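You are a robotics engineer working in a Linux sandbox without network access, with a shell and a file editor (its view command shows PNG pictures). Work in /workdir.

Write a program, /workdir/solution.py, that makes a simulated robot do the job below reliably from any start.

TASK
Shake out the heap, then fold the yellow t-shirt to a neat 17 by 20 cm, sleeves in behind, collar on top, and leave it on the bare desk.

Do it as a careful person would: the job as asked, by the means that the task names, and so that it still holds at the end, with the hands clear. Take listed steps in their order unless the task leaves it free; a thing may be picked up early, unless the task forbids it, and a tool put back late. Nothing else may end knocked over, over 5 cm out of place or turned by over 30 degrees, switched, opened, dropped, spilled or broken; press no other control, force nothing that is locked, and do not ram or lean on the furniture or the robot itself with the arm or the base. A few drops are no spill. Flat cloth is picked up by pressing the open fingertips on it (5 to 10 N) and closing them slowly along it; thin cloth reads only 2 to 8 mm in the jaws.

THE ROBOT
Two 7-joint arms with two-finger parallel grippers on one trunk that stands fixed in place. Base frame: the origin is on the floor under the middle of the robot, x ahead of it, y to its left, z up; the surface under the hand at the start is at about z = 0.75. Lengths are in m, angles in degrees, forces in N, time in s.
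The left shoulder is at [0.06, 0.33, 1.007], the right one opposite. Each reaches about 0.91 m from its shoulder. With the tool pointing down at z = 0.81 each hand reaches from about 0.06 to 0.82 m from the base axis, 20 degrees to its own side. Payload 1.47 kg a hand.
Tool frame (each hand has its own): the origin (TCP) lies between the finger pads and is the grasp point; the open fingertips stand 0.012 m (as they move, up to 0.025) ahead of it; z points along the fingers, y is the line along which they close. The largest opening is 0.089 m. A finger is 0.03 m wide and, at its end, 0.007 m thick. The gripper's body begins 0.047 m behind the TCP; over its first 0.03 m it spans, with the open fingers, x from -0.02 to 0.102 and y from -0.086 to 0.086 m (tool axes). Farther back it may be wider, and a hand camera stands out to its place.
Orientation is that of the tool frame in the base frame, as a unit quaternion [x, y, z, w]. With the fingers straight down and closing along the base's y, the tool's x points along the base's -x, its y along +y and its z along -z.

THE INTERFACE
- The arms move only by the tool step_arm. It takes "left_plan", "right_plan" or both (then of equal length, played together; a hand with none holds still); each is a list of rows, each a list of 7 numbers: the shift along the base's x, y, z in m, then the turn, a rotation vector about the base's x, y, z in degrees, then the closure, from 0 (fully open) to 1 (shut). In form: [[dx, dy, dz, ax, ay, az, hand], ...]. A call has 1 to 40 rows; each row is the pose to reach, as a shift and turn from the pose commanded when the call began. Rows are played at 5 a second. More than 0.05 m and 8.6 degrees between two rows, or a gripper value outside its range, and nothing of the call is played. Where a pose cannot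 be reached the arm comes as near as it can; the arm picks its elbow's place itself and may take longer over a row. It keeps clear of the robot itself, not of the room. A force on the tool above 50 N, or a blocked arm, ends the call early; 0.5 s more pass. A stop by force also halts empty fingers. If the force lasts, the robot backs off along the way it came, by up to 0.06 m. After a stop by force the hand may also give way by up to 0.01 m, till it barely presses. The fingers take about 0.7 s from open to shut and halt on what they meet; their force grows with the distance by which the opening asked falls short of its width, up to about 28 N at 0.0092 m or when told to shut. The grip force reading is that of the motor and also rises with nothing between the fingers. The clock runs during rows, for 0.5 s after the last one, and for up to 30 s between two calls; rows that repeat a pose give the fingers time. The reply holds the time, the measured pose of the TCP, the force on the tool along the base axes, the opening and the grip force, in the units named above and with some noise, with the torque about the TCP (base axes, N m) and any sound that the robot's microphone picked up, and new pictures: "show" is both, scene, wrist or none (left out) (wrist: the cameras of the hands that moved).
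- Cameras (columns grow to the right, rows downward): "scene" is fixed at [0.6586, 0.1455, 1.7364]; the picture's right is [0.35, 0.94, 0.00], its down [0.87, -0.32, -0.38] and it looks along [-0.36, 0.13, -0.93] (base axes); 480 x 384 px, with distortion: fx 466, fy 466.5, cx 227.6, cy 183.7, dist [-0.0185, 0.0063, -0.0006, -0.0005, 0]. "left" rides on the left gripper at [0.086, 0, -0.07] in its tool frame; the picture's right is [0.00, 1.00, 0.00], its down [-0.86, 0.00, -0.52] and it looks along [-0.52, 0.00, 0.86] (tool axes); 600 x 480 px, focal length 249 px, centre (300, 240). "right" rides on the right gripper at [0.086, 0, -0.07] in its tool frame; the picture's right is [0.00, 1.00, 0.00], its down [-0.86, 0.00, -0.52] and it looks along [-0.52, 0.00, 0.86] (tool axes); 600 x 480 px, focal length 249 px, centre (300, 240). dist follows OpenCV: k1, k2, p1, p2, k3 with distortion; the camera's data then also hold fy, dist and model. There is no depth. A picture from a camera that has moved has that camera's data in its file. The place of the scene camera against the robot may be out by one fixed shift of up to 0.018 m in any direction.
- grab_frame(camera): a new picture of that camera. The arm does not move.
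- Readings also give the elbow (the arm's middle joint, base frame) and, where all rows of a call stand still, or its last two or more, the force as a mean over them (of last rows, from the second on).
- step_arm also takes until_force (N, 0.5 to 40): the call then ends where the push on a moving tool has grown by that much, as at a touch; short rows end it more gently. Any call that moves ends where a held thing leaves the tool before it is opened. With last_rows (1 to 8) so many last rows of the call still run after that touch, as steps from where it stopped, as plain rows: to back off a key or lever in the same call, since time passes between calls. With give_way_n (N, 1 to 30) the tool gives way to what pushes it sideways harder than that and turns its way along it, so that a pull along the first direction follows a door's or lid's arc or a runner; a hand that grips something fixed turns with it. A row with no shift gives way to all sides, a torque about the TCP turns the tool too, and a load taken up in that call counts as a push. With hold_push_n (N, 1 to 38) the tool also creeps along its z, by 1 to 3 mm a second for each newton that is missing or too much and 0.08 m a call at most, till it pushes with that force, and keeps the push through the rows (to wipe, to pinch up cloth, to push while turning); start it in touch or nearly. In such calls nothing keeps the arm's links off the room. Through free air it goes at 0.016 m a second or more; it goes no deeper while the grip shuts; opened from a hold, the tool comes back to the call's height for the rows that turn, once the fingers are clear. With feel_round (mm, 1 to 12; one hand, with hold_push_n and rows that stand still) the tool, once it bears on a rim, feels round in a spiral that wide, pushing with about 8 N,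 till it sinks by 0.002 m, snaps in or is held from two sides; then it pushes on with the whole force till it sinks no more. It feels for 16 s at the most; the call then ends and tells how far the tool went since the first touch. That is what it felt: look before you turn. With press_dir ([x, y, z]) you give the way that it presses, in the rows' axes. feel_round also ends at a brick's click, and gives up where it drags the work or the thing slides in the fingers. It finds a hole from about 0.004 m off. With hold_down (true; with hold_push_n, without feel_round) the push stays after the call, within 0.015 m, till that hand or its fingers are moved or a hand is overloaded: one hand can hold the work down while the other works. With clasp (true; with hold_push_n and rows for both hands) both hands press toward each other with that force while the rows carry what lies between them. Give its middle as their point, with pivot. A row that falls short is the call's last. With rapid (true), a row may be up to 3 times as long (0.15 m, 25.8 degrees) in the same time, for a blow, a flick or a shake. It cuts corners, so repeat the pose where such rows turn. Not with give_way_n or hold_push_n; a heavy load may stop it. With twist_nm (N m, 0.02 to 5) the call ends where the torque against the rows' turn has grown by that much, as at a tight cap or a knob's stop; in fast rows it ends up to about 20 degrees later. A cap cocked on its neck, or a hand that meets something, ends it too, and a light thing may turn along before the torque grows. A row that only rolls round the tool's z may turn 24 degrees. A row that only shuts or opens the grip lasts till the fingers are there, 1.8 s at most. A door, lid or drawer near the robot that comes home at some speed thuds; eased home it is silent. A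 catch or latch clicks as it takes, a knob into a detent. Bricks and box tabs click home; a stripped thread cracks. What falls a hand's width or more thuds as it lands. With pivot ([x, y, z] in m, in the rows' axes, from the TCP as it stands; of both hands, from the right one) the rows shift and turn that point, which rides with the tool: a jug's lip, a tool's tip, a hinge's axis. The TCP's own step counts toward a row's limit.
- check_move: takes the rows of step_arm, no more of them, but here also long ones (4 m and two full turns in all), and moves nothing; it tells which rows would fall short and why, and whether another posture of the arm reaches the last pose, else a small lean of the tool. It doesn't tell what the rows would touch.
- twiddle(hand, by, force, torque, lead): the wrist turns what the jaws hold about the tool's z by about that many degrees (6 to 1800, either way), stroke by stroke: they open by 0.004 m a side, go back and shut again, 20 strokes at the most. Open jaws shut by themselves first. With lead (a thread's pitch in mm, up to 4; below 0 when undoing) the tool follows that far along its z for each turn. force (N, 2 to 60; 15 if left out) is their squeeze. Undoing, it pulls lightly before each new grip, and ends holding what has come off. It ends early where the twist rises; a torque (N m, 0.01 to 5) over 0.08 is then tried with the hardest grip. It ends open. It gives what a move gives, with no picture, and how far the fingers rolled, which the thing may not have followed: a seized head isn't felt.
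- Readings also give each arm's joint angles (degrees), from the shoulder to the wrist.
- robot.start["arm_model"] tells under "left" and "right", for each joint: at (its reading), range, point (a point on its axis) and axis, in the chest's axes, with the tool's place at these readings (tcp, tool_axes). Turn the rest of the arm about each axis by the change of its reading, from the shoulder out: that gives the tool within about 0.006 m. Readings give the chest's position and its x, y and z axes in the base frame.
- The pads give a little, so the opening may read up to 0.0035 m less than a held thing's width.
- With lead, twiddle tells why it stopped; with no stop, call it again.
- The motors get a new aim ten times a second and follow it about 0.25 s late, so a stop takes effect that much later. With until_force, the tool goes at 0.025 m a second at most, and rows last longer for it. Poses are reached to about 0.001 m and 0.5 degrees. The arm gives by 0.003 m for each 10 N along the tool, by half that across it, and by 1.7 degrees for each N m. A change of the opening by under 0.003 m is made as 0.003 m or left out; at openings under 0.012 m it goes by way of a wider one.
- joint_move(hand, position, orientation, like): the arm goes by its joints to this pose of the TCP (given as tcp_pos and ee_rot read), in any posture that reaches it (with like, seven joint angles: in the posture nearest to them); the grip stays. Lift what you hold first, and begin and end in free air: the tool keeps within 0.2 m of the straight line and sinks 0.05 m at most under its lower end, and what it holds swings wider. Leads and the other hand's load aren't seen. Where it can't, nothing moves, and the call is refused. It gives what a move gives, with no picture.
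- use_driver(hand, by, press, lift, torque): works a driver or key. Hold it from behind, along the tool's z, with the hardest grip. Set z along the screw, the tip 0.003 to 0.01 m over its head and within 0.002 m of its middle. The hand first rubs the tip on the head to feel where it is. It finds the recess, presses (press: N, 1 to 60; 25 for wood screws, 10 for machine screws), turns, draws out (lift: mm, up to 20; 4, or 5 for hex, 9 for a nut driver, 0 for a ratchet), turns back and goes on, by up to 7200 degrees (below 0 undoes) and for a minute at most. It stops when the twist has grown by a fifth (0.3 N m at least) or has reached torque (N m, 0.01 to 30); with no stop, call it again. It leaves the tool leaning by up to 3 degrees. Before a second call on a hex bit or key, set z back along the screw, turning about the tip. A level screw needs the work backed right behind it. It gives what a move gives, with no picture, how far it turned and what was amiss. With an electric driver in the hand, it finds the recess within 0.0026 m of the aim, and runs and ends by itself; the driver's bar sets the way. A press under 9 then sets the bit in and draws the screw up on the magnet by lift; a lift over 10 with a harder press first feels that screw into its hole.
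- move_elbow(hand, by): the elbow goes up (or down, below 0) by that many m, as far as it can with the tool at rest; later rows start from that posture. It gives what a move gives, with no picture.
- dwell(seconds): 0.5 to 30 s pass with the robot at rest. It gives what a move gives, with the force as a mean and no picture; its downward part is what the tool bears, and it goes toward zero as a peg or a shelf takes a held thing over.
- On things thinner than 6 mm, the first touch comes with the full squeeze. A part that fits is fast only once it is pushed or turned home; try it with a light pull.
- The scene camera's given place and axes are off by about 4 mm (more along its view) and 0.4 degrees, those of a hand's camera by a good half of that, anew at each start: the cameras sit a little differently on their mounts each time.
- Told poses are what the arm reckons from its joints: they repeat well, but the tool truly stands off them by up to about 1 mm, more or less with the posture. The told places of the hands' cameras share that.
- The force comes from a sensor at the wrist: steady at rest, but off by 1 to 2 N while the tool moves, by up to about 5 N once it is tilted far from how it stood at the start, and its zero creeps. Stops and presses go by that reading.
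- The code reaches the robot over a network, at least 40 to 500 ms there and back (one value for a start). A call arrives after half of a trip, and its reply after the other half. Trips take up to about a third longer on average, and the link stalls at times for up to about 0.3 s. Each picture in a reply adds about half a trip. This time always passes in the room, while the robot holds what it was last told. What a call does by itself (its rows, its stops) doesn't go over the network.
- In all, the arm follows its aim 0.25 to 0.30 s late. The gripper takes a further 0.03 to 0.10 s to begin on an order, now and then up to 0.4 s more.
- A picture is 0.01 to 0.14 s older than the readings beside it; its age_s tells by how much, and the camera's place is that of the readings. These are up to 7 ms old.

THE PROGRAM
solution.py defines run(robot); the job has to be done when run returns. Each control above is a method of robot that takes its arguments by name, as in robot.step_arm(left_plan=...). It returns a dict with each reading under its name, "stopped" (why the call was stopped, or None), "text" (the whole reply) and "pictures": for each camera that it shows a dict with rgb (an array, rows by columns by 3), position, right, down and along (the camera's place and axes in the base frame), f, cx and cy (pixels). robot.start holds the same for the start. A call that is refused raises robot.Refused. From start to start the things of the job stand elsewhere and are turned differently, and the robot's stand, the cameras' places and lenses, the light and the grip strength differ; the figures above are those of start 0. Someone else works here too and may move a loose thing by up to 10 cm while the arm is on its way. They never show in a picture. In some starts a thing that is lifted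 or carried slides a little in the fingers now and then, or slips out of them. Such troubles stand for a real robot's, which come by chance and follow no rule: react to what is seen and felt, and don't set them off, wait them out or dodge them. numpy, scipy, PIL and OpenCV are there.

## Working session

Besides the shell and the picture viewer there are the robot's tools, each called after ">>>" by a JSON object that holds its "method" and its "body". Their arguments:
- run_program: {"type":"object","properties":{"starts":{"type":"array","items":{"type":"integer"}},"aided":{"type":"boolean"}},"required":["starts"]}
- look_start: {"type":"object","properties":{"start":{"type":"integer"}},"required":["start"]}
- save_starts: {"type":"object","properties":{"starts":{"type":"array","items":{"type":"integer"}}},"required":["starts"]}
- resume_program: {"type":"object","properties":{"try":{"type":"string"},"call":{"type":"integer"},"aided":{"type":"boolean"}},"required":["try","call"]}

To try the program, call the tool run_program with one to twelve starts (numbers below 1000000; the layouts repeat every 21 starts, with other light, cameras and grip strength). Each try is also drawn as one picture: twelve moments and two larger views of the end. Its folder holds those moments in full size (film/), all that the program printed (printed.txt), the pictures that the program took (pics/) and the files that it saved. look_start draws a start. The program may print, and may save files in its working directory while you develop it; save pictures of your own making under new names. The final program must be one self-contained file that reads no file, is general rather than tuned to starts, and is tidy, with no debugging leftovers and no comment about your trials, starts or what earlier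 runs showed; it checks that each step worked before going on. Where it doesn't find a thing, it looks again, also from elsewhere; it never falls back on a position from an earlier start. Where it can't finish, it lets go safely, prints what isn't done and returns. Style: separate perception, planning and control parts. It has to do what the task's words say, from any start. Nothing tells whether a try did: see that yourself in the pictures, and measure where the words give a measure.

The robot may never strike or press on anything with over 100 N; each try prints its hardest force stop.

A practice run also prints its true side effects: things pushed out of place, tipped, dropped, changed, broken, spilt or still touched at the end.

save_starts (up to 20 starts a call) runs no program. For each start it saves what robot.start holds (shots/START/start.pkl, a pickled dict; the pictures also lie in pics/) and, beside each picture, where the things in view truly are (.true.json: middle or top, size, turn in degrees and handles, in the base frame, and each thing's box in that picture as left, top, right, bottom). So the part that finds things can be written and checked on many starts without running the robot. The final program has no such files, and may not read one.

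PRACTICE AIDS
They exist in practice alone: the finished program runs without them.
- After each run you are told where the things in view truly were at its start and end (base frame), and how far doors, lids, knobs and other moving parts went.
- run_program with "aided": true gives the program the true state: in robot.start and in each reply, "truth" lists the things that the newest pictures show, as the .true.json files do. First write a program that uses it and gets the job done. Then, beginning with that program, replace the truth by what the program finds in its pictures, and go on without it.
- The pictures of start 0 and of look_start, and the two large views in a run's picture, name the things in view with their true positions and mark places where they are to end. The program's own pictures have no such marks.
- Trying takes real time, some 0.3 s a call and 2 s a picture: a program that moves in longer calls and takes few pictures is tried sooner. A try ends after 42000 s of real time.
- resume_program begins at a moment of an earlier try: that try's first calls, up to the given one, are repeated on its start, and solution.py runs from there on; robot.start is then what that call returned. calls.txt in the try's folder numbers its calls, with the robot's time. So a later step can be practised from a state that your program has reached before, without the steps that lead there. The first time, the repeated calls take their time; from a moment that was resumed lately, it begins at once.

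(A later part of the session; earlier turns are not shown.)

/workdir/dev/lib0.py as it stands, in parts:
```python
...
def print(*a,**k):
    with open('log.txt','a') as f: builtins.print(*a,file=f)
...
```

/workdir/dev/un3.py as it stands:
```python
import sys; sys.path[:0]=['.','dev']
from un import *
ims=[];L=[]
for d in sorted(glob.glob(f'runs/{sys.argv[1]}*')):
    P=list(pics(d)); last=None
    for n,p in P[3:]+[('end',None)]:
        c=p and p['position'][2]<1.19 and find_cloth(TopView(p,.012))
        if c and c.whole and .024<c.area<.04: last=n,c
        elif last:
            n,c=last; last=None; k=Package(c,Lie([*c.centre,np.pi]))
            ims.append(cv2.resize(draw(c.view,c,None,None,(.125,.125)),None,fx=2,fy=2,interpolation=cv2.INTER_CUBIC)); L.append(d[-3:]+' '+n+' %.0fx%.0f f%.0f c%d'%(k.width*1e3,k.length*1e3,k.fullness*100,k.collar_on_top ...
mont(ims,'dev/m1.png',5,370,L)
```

>>> {"method": "run_program", "body": {"starts": [705,706,707,708,709,710,711,712,724,725]}}

```text
start 705: the program ran to its end; ended at 327 s after 161 calls; force stops 0; side effects: none; picture: runs/034_start705/film.png
truly, at the start (base frame, m): bare desk top [0.665, -0.156, 0.75], turned -90.0 degrees; yellow t-shirt middle [0.629, 0.338, 0.784], its own corners (two of the hem, then the upper outer ends) [[0.541, 0.288, 0.753], [0.632, 0.303, 0.751], [0.711, 0.281, 0.754], [0.578, 0.425, 0.751]], the middle of its top edge [0.715, 0.396, 0.761], 23% lying open
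truly, at the end (base frame, m): bare desk top [0.665, -0.156, 0.75], turned -90.0 degrees; yellow t-shirt middle [0.646, 0.154, 0.762], its own corners (two of the hem, then the upper outer ends) [[0.756, 0.187, 0.766], [0.737, 0.099, 0.765], [0.619, 0.104, 0.759], [0.663, 0.135, 0.77]], the middle of its top edge [0.713, 0.125, 0.756], 27% lying open
Folded to 17.4 by 19.6 cm.
Done: the shirt lies folded on the desk.

start 706: the program ran to its end; ended at 405 s after 192 calls; force stops 0; side effects: none; picture: runs/034_start706/film.png
truly, at the start (base frame, m): bare desk top [0.565, 0.144, 0.75], turned -90.0 degrees; yellow t-shirt middle [0.518, 0.594, 0.784], its own corners (two of the hem, then the upper outer ends) [[0.417, 0.602, 0.753], [0.5, 0.563, 0.751], [0.554, 0.5, 0.754], [0.525, 0.695, 0.751]], the middle of its top edge [0.621, 0.594, 0.761], 23% lying open; white box middle [0.762, -0.1, 0.825], turned -93.0 degrees; blue towel middle [0.487, -0.362, 0.771], its own corners [[0.493, -0.317, 0.753], [0.561, -0.429, 0.753], [0.492, -0.48, 0.758], [0.384, -0.277, 0.754]], 29% lying open
truly, at the end (base frame, m): bare desk top [0.565, 0.144, 0.75], turned -90.0 degrees; yellow t-shirt middle [0.536, 0.355, 0.762], its own corners (two of the hem, then the upper outer ends) [[0.623, 0.409, 0.766], [0.633, 0.33, 0.768], [0.548, 0.372, 0.758], [0.491, 0.423, 0.755]], the middle of its top edge [0.617, 0.378, 0.758], 28% lying open; blue towel middle [0.487, -0.362, 0.771], its own corners [[0.493, -0.317, 0.753], [0.561, -0.429, 0.753], [0.492, -0.48, 0.758], [0.384, -0.277, 0.754]], 29% lying open
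Folded to 17.1 by 19.4 cm.
Done: the shirt lies folded on the desk.

start 707: the program ran to its end; ended at 390 s after 162 calls; force stops 0; side effects: none; picture: runs/034_start707/film.png
truly, at the start (base frame, m): bare desk top [0.515, -0.006, 0.75], turned -90.0 degrees; yellow t-shirt middle [0.468, 0.454, 0.784], its own corners (two of the hem, then the upper outer ends) [[0.377, 0.409, 0.753], [0.468, 0.418, 0.751], [0.546, 0.392, 0.754], [0.421, 0.544, 0.751]], the middle of its top edge [0.556, 0.508, 0.761], 23% lying open
truly, at the end (base frame, m): bare desk top [0.515, -0.006, 0.75], turned -90.0 degrees; yellow t-shirt middle [0.547, 0.282, 0.761], its own corners (two of the hem, then the upper outer ends) [[0.649, 0.305, 0.762], [0.645, 0.263, 0.759], [0.565, 0.324, 0.759], [0.558, 0.22, 0.767]], the middle of its top edge [0.63, 0.281, 0.756], 27% lying open; blue towel middle [0.437, -0.512, 0.771], its own corners [[0.443, -0.467, 0.753], [0.511, -0.579, 0.753], [0.442, -0.63, 0.758], [0.334, -0.427, 0.754]], 29% lying open
Folded to 16.6 by 19.8 cm.
Done: the shirt lies folded on the desk.

start 708: the program ran to its end; ended at 456 s after 201 calls; force stops 0; side effects: none; picture: runs/034_start708/film.png
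truly, at the start (base frame, m): bare desk top [0.565, -0.056, 0.75], turned -90.0 degrees; yellow t-shirt middle [0.534, 0.439, 0.784], its own corners (two of the hem, then the upper outer ends) [[0.432, 0.436, 0.753], [0.52, 0.407, 0.751], [0.58, 0.35, 0.754], [0.529, 0.54, 0.751]], the middle of its top edge [0.637, 0.451, 0.761], 23% lying open; white box middle [0.762, -0.3, 0.825], turned -93.0 degrees
truly, at the end (base frame, m): bare desk top [0.565, -0.056, 0.75], turned -90.0 degrees; yellow t-shirt middle [0.571, 0.225, 0.761], its own corners (two of the hem, then the upper outer ends) [[0.666, 0.249, 0.756], [0.667, 0.198, 0.765], [0.604, 0.253, 0.757], [0.566, 0.195, 0.763]], the middle of its top edge [0.641, 0.223, 0.756], 28% lying open; blue towel middle [0.487, -0.562, 0.771], its own corners [[0.493, -0.517, 0.753], [0.561, -0.629, 0.753], [0.492, -0.68, 0.758], [0.384, -0.477, 0.754]], 29% lying open
Folded to 17.8 by 19.6 cm.
Done: the shirt lies folded on the desk.

start 709: the program ran to its end; ended at 378 s after 166 calls; force stops 0; side effects: none; picture: runs/034_start709/film.png
truly, at the start (base frame, m): bare desk top [0.565, -0.056, 0.75], turned -90.0 degrees; yellow t-shirt middle [0.507, 0.388, 0.784], its own corners (two of the hem, then the upper outer ends) [[0.409, 0.363, 0.753], [0.5, 0.354, 0.751], [0.571, 0.312, 0.754], [0.481, 0.486, 0.751]], the middle of its top edge [0.605, 0.422, 0.761], 23% lying open
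truly, at the end (base frame, m): bare desk top [0.565, -0.056, 0.75], turned -90.0 degrees; yellow t-shirt middle [0.591, 0.226, 0.762], its own corners (two of the hem, then the upper outer ends) [[0.694, 0.255, 0.763], [0.682, 0.187, 0.759], [0.578, 0.177, 0.763], [0.618, 0.219, 0.767]], the middle of its top edge [0.667, 0.226, 0.771], 28% lying open; blue towel middle [0.487, -0.562, 0.771], its own corners [[0.493, -0.517, 0.753], [0.561, -0.629, 0.753], [0.492, -0.68, 0.758], [0.384, -0.477, 0.754]], 29% lying open
Folded to 17.6 by 19.0 cm.
Done: the shirt lies folded on the desk.

start 710: the program ran to its end; ended at 333 s after 160 calls; force stops 0; side effects: none; picture: runs/034_start710/film.png
truly, at the start (base frame, m): bare desk top [0.665, -0.056, 0.75], turned -90.0 degrees; yellow t-shirt middle [0.616, 0.407, 0.784], its own corners (two of the hem, then the upper outer ends) [[0.524, 0.363, 0.753], [0.616, 0.371, 0.751], [0.693, 0.344, 0.754], [0.57, 0.498, 0.751]], the middle of its top edge [0.705, 0.459, 0.761], 23% lying open
truly, at the end (base frame, m): bare desk top [0.665, -0.056, 0.75], turned -90.0 degrees; yellow t-shirt middle [0.657, 0.157, 0.761], its own corners (two of the hem, then the upper outer ends) [[0.753, 0.187, 0.767], [0.752, 0.122, 0.761], [0.662, 0.121, 0.759], [0.667, 0.25, 0.756]], the middle of its top edge [0.738, 0.157, 0.756], 27% lying open
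Folded to 18.1 by 19.1 cm.
Done: the shirt lies folded on the desk.

start 711: the program ran to its end; ended at 333 s after 159 calls; force stops 0; side effects: none; picture: runs/034_start711/film.png
truly, at the start (base frame, m): bare desk top [0.565, -0.106, 0.75], turned -90.0 degrees; yellow t-shirt middle [0.55, 0.36, 0.784], its own corners (two of the hem, then the upper outer ends) [[0.459, 0.314, 0.753], [0.551, 0.324, 0.751], [0.629, 0.299, 0.754], [0.502, 0.449, 0.751]], the middle of its top edge [0.638, 0.414, 0.761], 23% lying open
truly, at the end (base frame, m): bare desk top [0.565, -0.106, 0.75], turned -90.0 degrees; yellow t-shirt middle [0.559, 0.198, 0.762], its own corners (two of the hem, then the upper outer ends) [[0.666, 0.235, 0.764], [0.665, 0.175, 0.765], [0.555, 0.217, 0.762], [0.565, 0.146, 0.763]], the middle of its top edge [0.636, 0.215, 0.755], 27% lying open; blue towel middle [0.487, -0.612, 0.771], its own corners [[0.493, -0.567, 0.753], [0.561, -0.679, 0.753], [0.492, -0.73, 0.758], [0.384, -0.527, 0.754]], 29% lying open
Folded to 16.6 by 20.5 cm.
Done: the shirt lies folded on the desk.

start 712: the program ran to its end; ended at 906 s after 450 calls; force stops 0; side effects: none; picture: runs/034_start712/film.png
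truly, at the start (base frame, m): bare desk top [0.665, -0.156, 0.75], turned -90.0 degrees; yellow t-shirt middle [0.629, 0.359, 0.784], its own corners (two of the hem, then the upper outer ends) [[0.53, 0.337, 0.753], [0.621, 0.325, 0.751], [0.69, 0.281, 0.754], [0.605, 0.458, 0.751]], the middle of its top edge [0.728, 0.39, 0.761], 23% lying open
truly, at the end (base frame, m): bare desk top [0.665, -0.156, 0.75], turned -90.0 degrees; yellow t-shirt middle [0.705, 0.129, 0.762], its own corners (two of the hem, then the upper outer ends) [[0.79, 0.175, 0.768], [0.797, 0.088, 0.765], [0.753, 0.107, 0.76], [0.734, 0.128, 0.765]], the middle of its top edge [0.778, 0.131, 0.756], 27% lying open
Folded to 18.9 by 19.0 cm.
Folded to 17.3 by 19.3 cm.
Done: the shirt lies folded on the desk.

start 724: the program ran to its end; ended at 319 s after 160 calls; force stops 0; side effects: none; picture: runs/034_start724/film.png
truly, at the start (base frame, m): bare desk top [0.715, -0.106, 0.75], turned -90.0 degrees; yellow t-shirt middle [0.648, 0.309, 0.784], its own corners (two of the hem, then the upper outer ends) [[0.547, 0.292, 0.753], [0.638, 0.275, 0.751], [0.705, 0.228, 0.754], [0.628, 0.409, 0.751]], the middle of its top edge [0.747, 0.336, 0.761], 23% lying open
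truly, at the end (base frame, m): bare desk top [0.715, -0.106, 0.75], turned -90.0 degrees; yellow t-shirt middle [0.715, 0.149, 0.763], its own corners (two of the hem, then the upper outer ends) [[0.821, 0.178, 0.763], [0.813, 0.126, 0.762], [0.741, 0.132, 0.76], [0.732, 0.138, 0.766]], the middle of its top edge [0.791, 0.143, 0.759], 25% lying open
Folded to 15.8 by 18.8 cm.
Done: the shirt lies folded on the desk.

start 725: the program ran to its end; ended at 421 s after 184 calls; force stops 0; side effects: none; picture: runs/034_start725/film.png
truly, at the start (base frame, m): bare desk top [0.515, 0.294, 0.75], turned -90.0 degrees; yellow t-shirt middle [0.434, 0.712, 0.784], its own corners (two of the hem, then the upper outer ends) [[0.35, 0.654, 0.753], [0.439, 0.677, 0.751], [0.52, 0.663, 0.754], [0.374, 0.794, 0.751]], the middle of its top edge [0.513, 0.778, 0.761], 23% lying open; blue towel middle [0.437, -0.212, 0.771], its own corners [[0.443, -0.167, 0.753], [0.511, -0.279, 0.753], [0.442, -0.33, 0.758], [0.334, -0.127, 0.754]], 29% lying open; white box middle [0.713, 0.05, 0.825], turned -93.0 degrees
truly, at the end (base frame, m): bare desk top [0.515, 0.294, 0.75], turned -90.0 degrees; yellow t-shirt middle [0.438, 0.477, 0.762], its own corners (two of the hem, then the upper outer ends) [[0.541, 0.51, 0.764], [0.534, 0.446, 0.765], [0.444, 0.41, 0.759], [0.42, 0.513, 0.759]], the middle of its top edge [0.52, 0.48, 0.756], 28% lying open; blue towel middle [0.437, -0.212, 0.771], its own corners [[0.443, -0.167, 0.753], [0.511, -0.279, 0.753], [0.442, -0.33, 0.758], [0.334, -0.127, 0.754]], 29% lying open
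Folded to 17.9 by 19.9 cm.
Done: the shirt lies folded on the desk.
```

```bash
cd /workdir && cp dev/final034.py solution.py && python dev/un3.py 034
```

```text
(no output)
```

View /workdir/dev/m1.png

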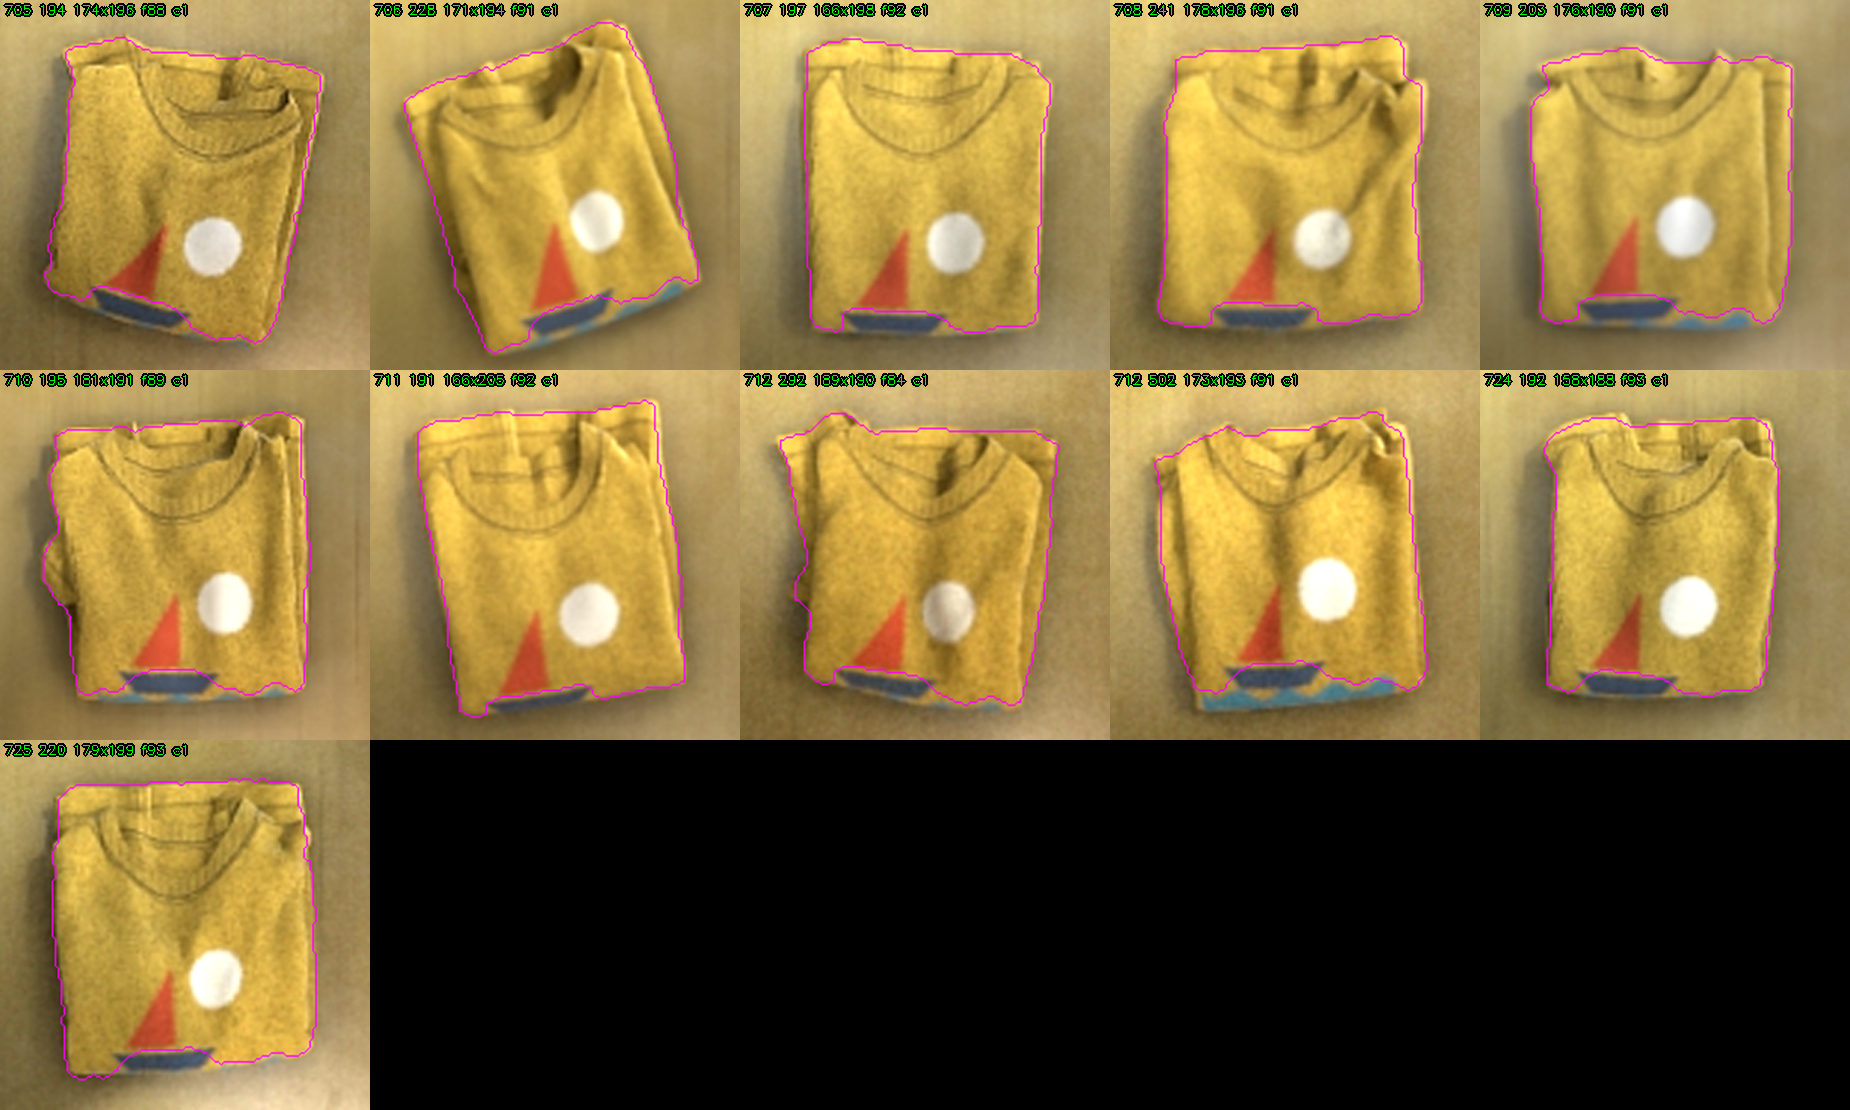

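```bash
cd /workdir && diff runs/034_start705/solution.py solution.py; python -c "import solution; print(solution.run)"; grep -nE "^\s*(import|from) |[^_]open\(|print\(|truth" solution.py; python - <<'E'
import cv2,glob,numpy as np
ims=[]
for d in sorted(glob.glob('runs/034_*')):
    im=cv2.resize(cv2.imread(sorted(glob.glob(d+'/film/*.png'))[-1]),(380,300)); cv2.putText(im,d[-3:],(5,290),0,.7,(0,255,0),2); ims.append(im)
cv2.imwrite('dev/m2.png',np.vstack([np.hstack(ims[:5]),np.hstack(ims[5:])]))
E
```

```text
1581,1599d1580
< 
< 
< class OutOfTime(BaseException):
<     """The real time allowed for one go is used up."""
< 
< 
< def run(robot, job=run, step=Hands.step):
<     import time
<     end = time.time() + 7900
< 
<     def timed_step(*arguments, **options):
<         if time.time() > end:
<             raise OutOfTime
<         return step(*arguments, **options)
<     Hands.step = timed_step
<     try:
<         job(robot)
<     except OutOfTime:
<         print('Not done: out of time.')
<function run at 0x7f9b852ffce0>
2:import contextlib
3:from collections import namedtuple
5:import cv2
6:import numpy as np
7:from scipy import ndimage, optimize
8:from scipy.spatial.transform import Rotation
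1360:                print('Setback:', trouble)
1501:            print('Setback:', trouble)
1560:        print(f'Folded to {100 * package.width:.1f} by {100 * package.length:.1f} cm.')
1580:    print(f'Not done: {fault}.' if fault else 'Done: the shirt lies folded on the desk.')
```

View /workdir/dev/m2.png

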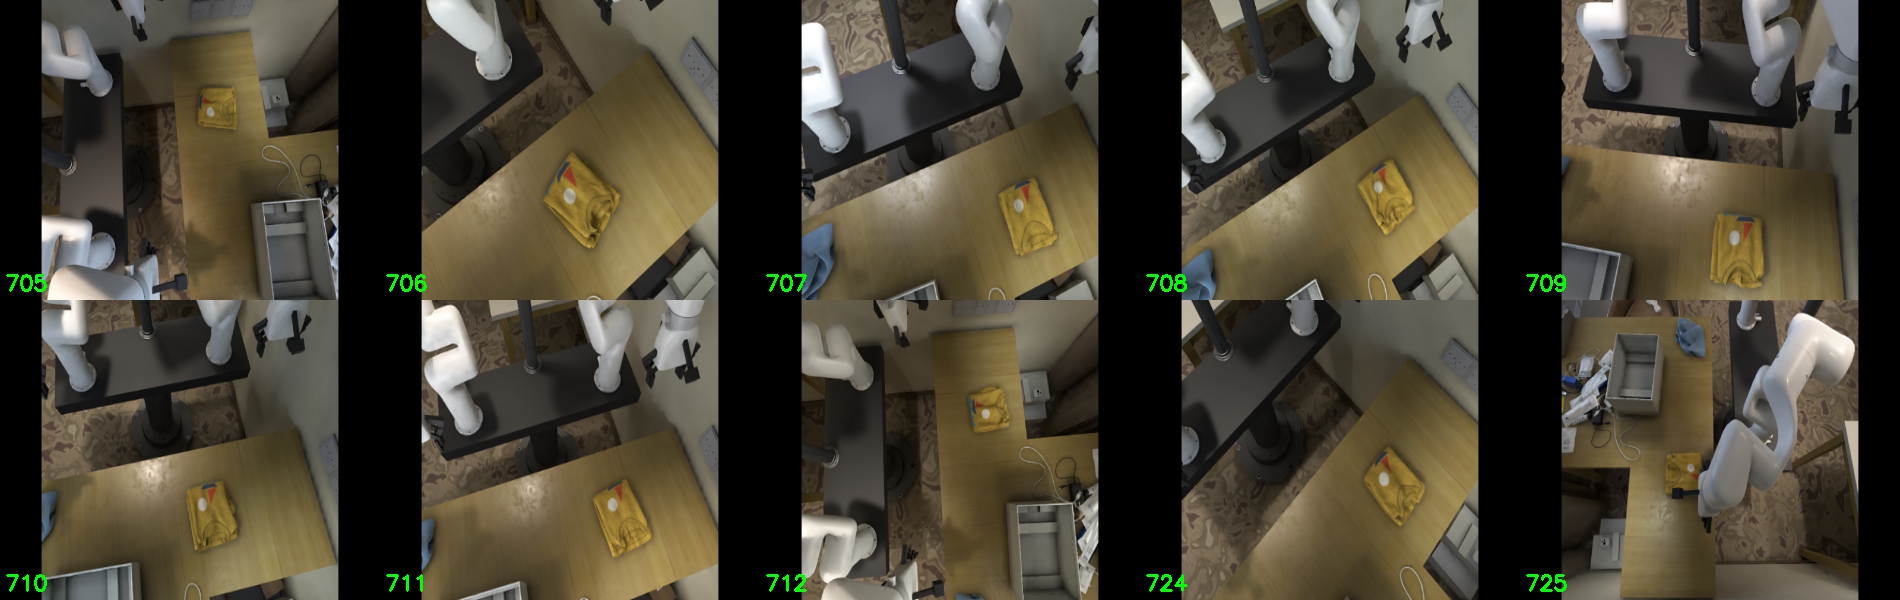

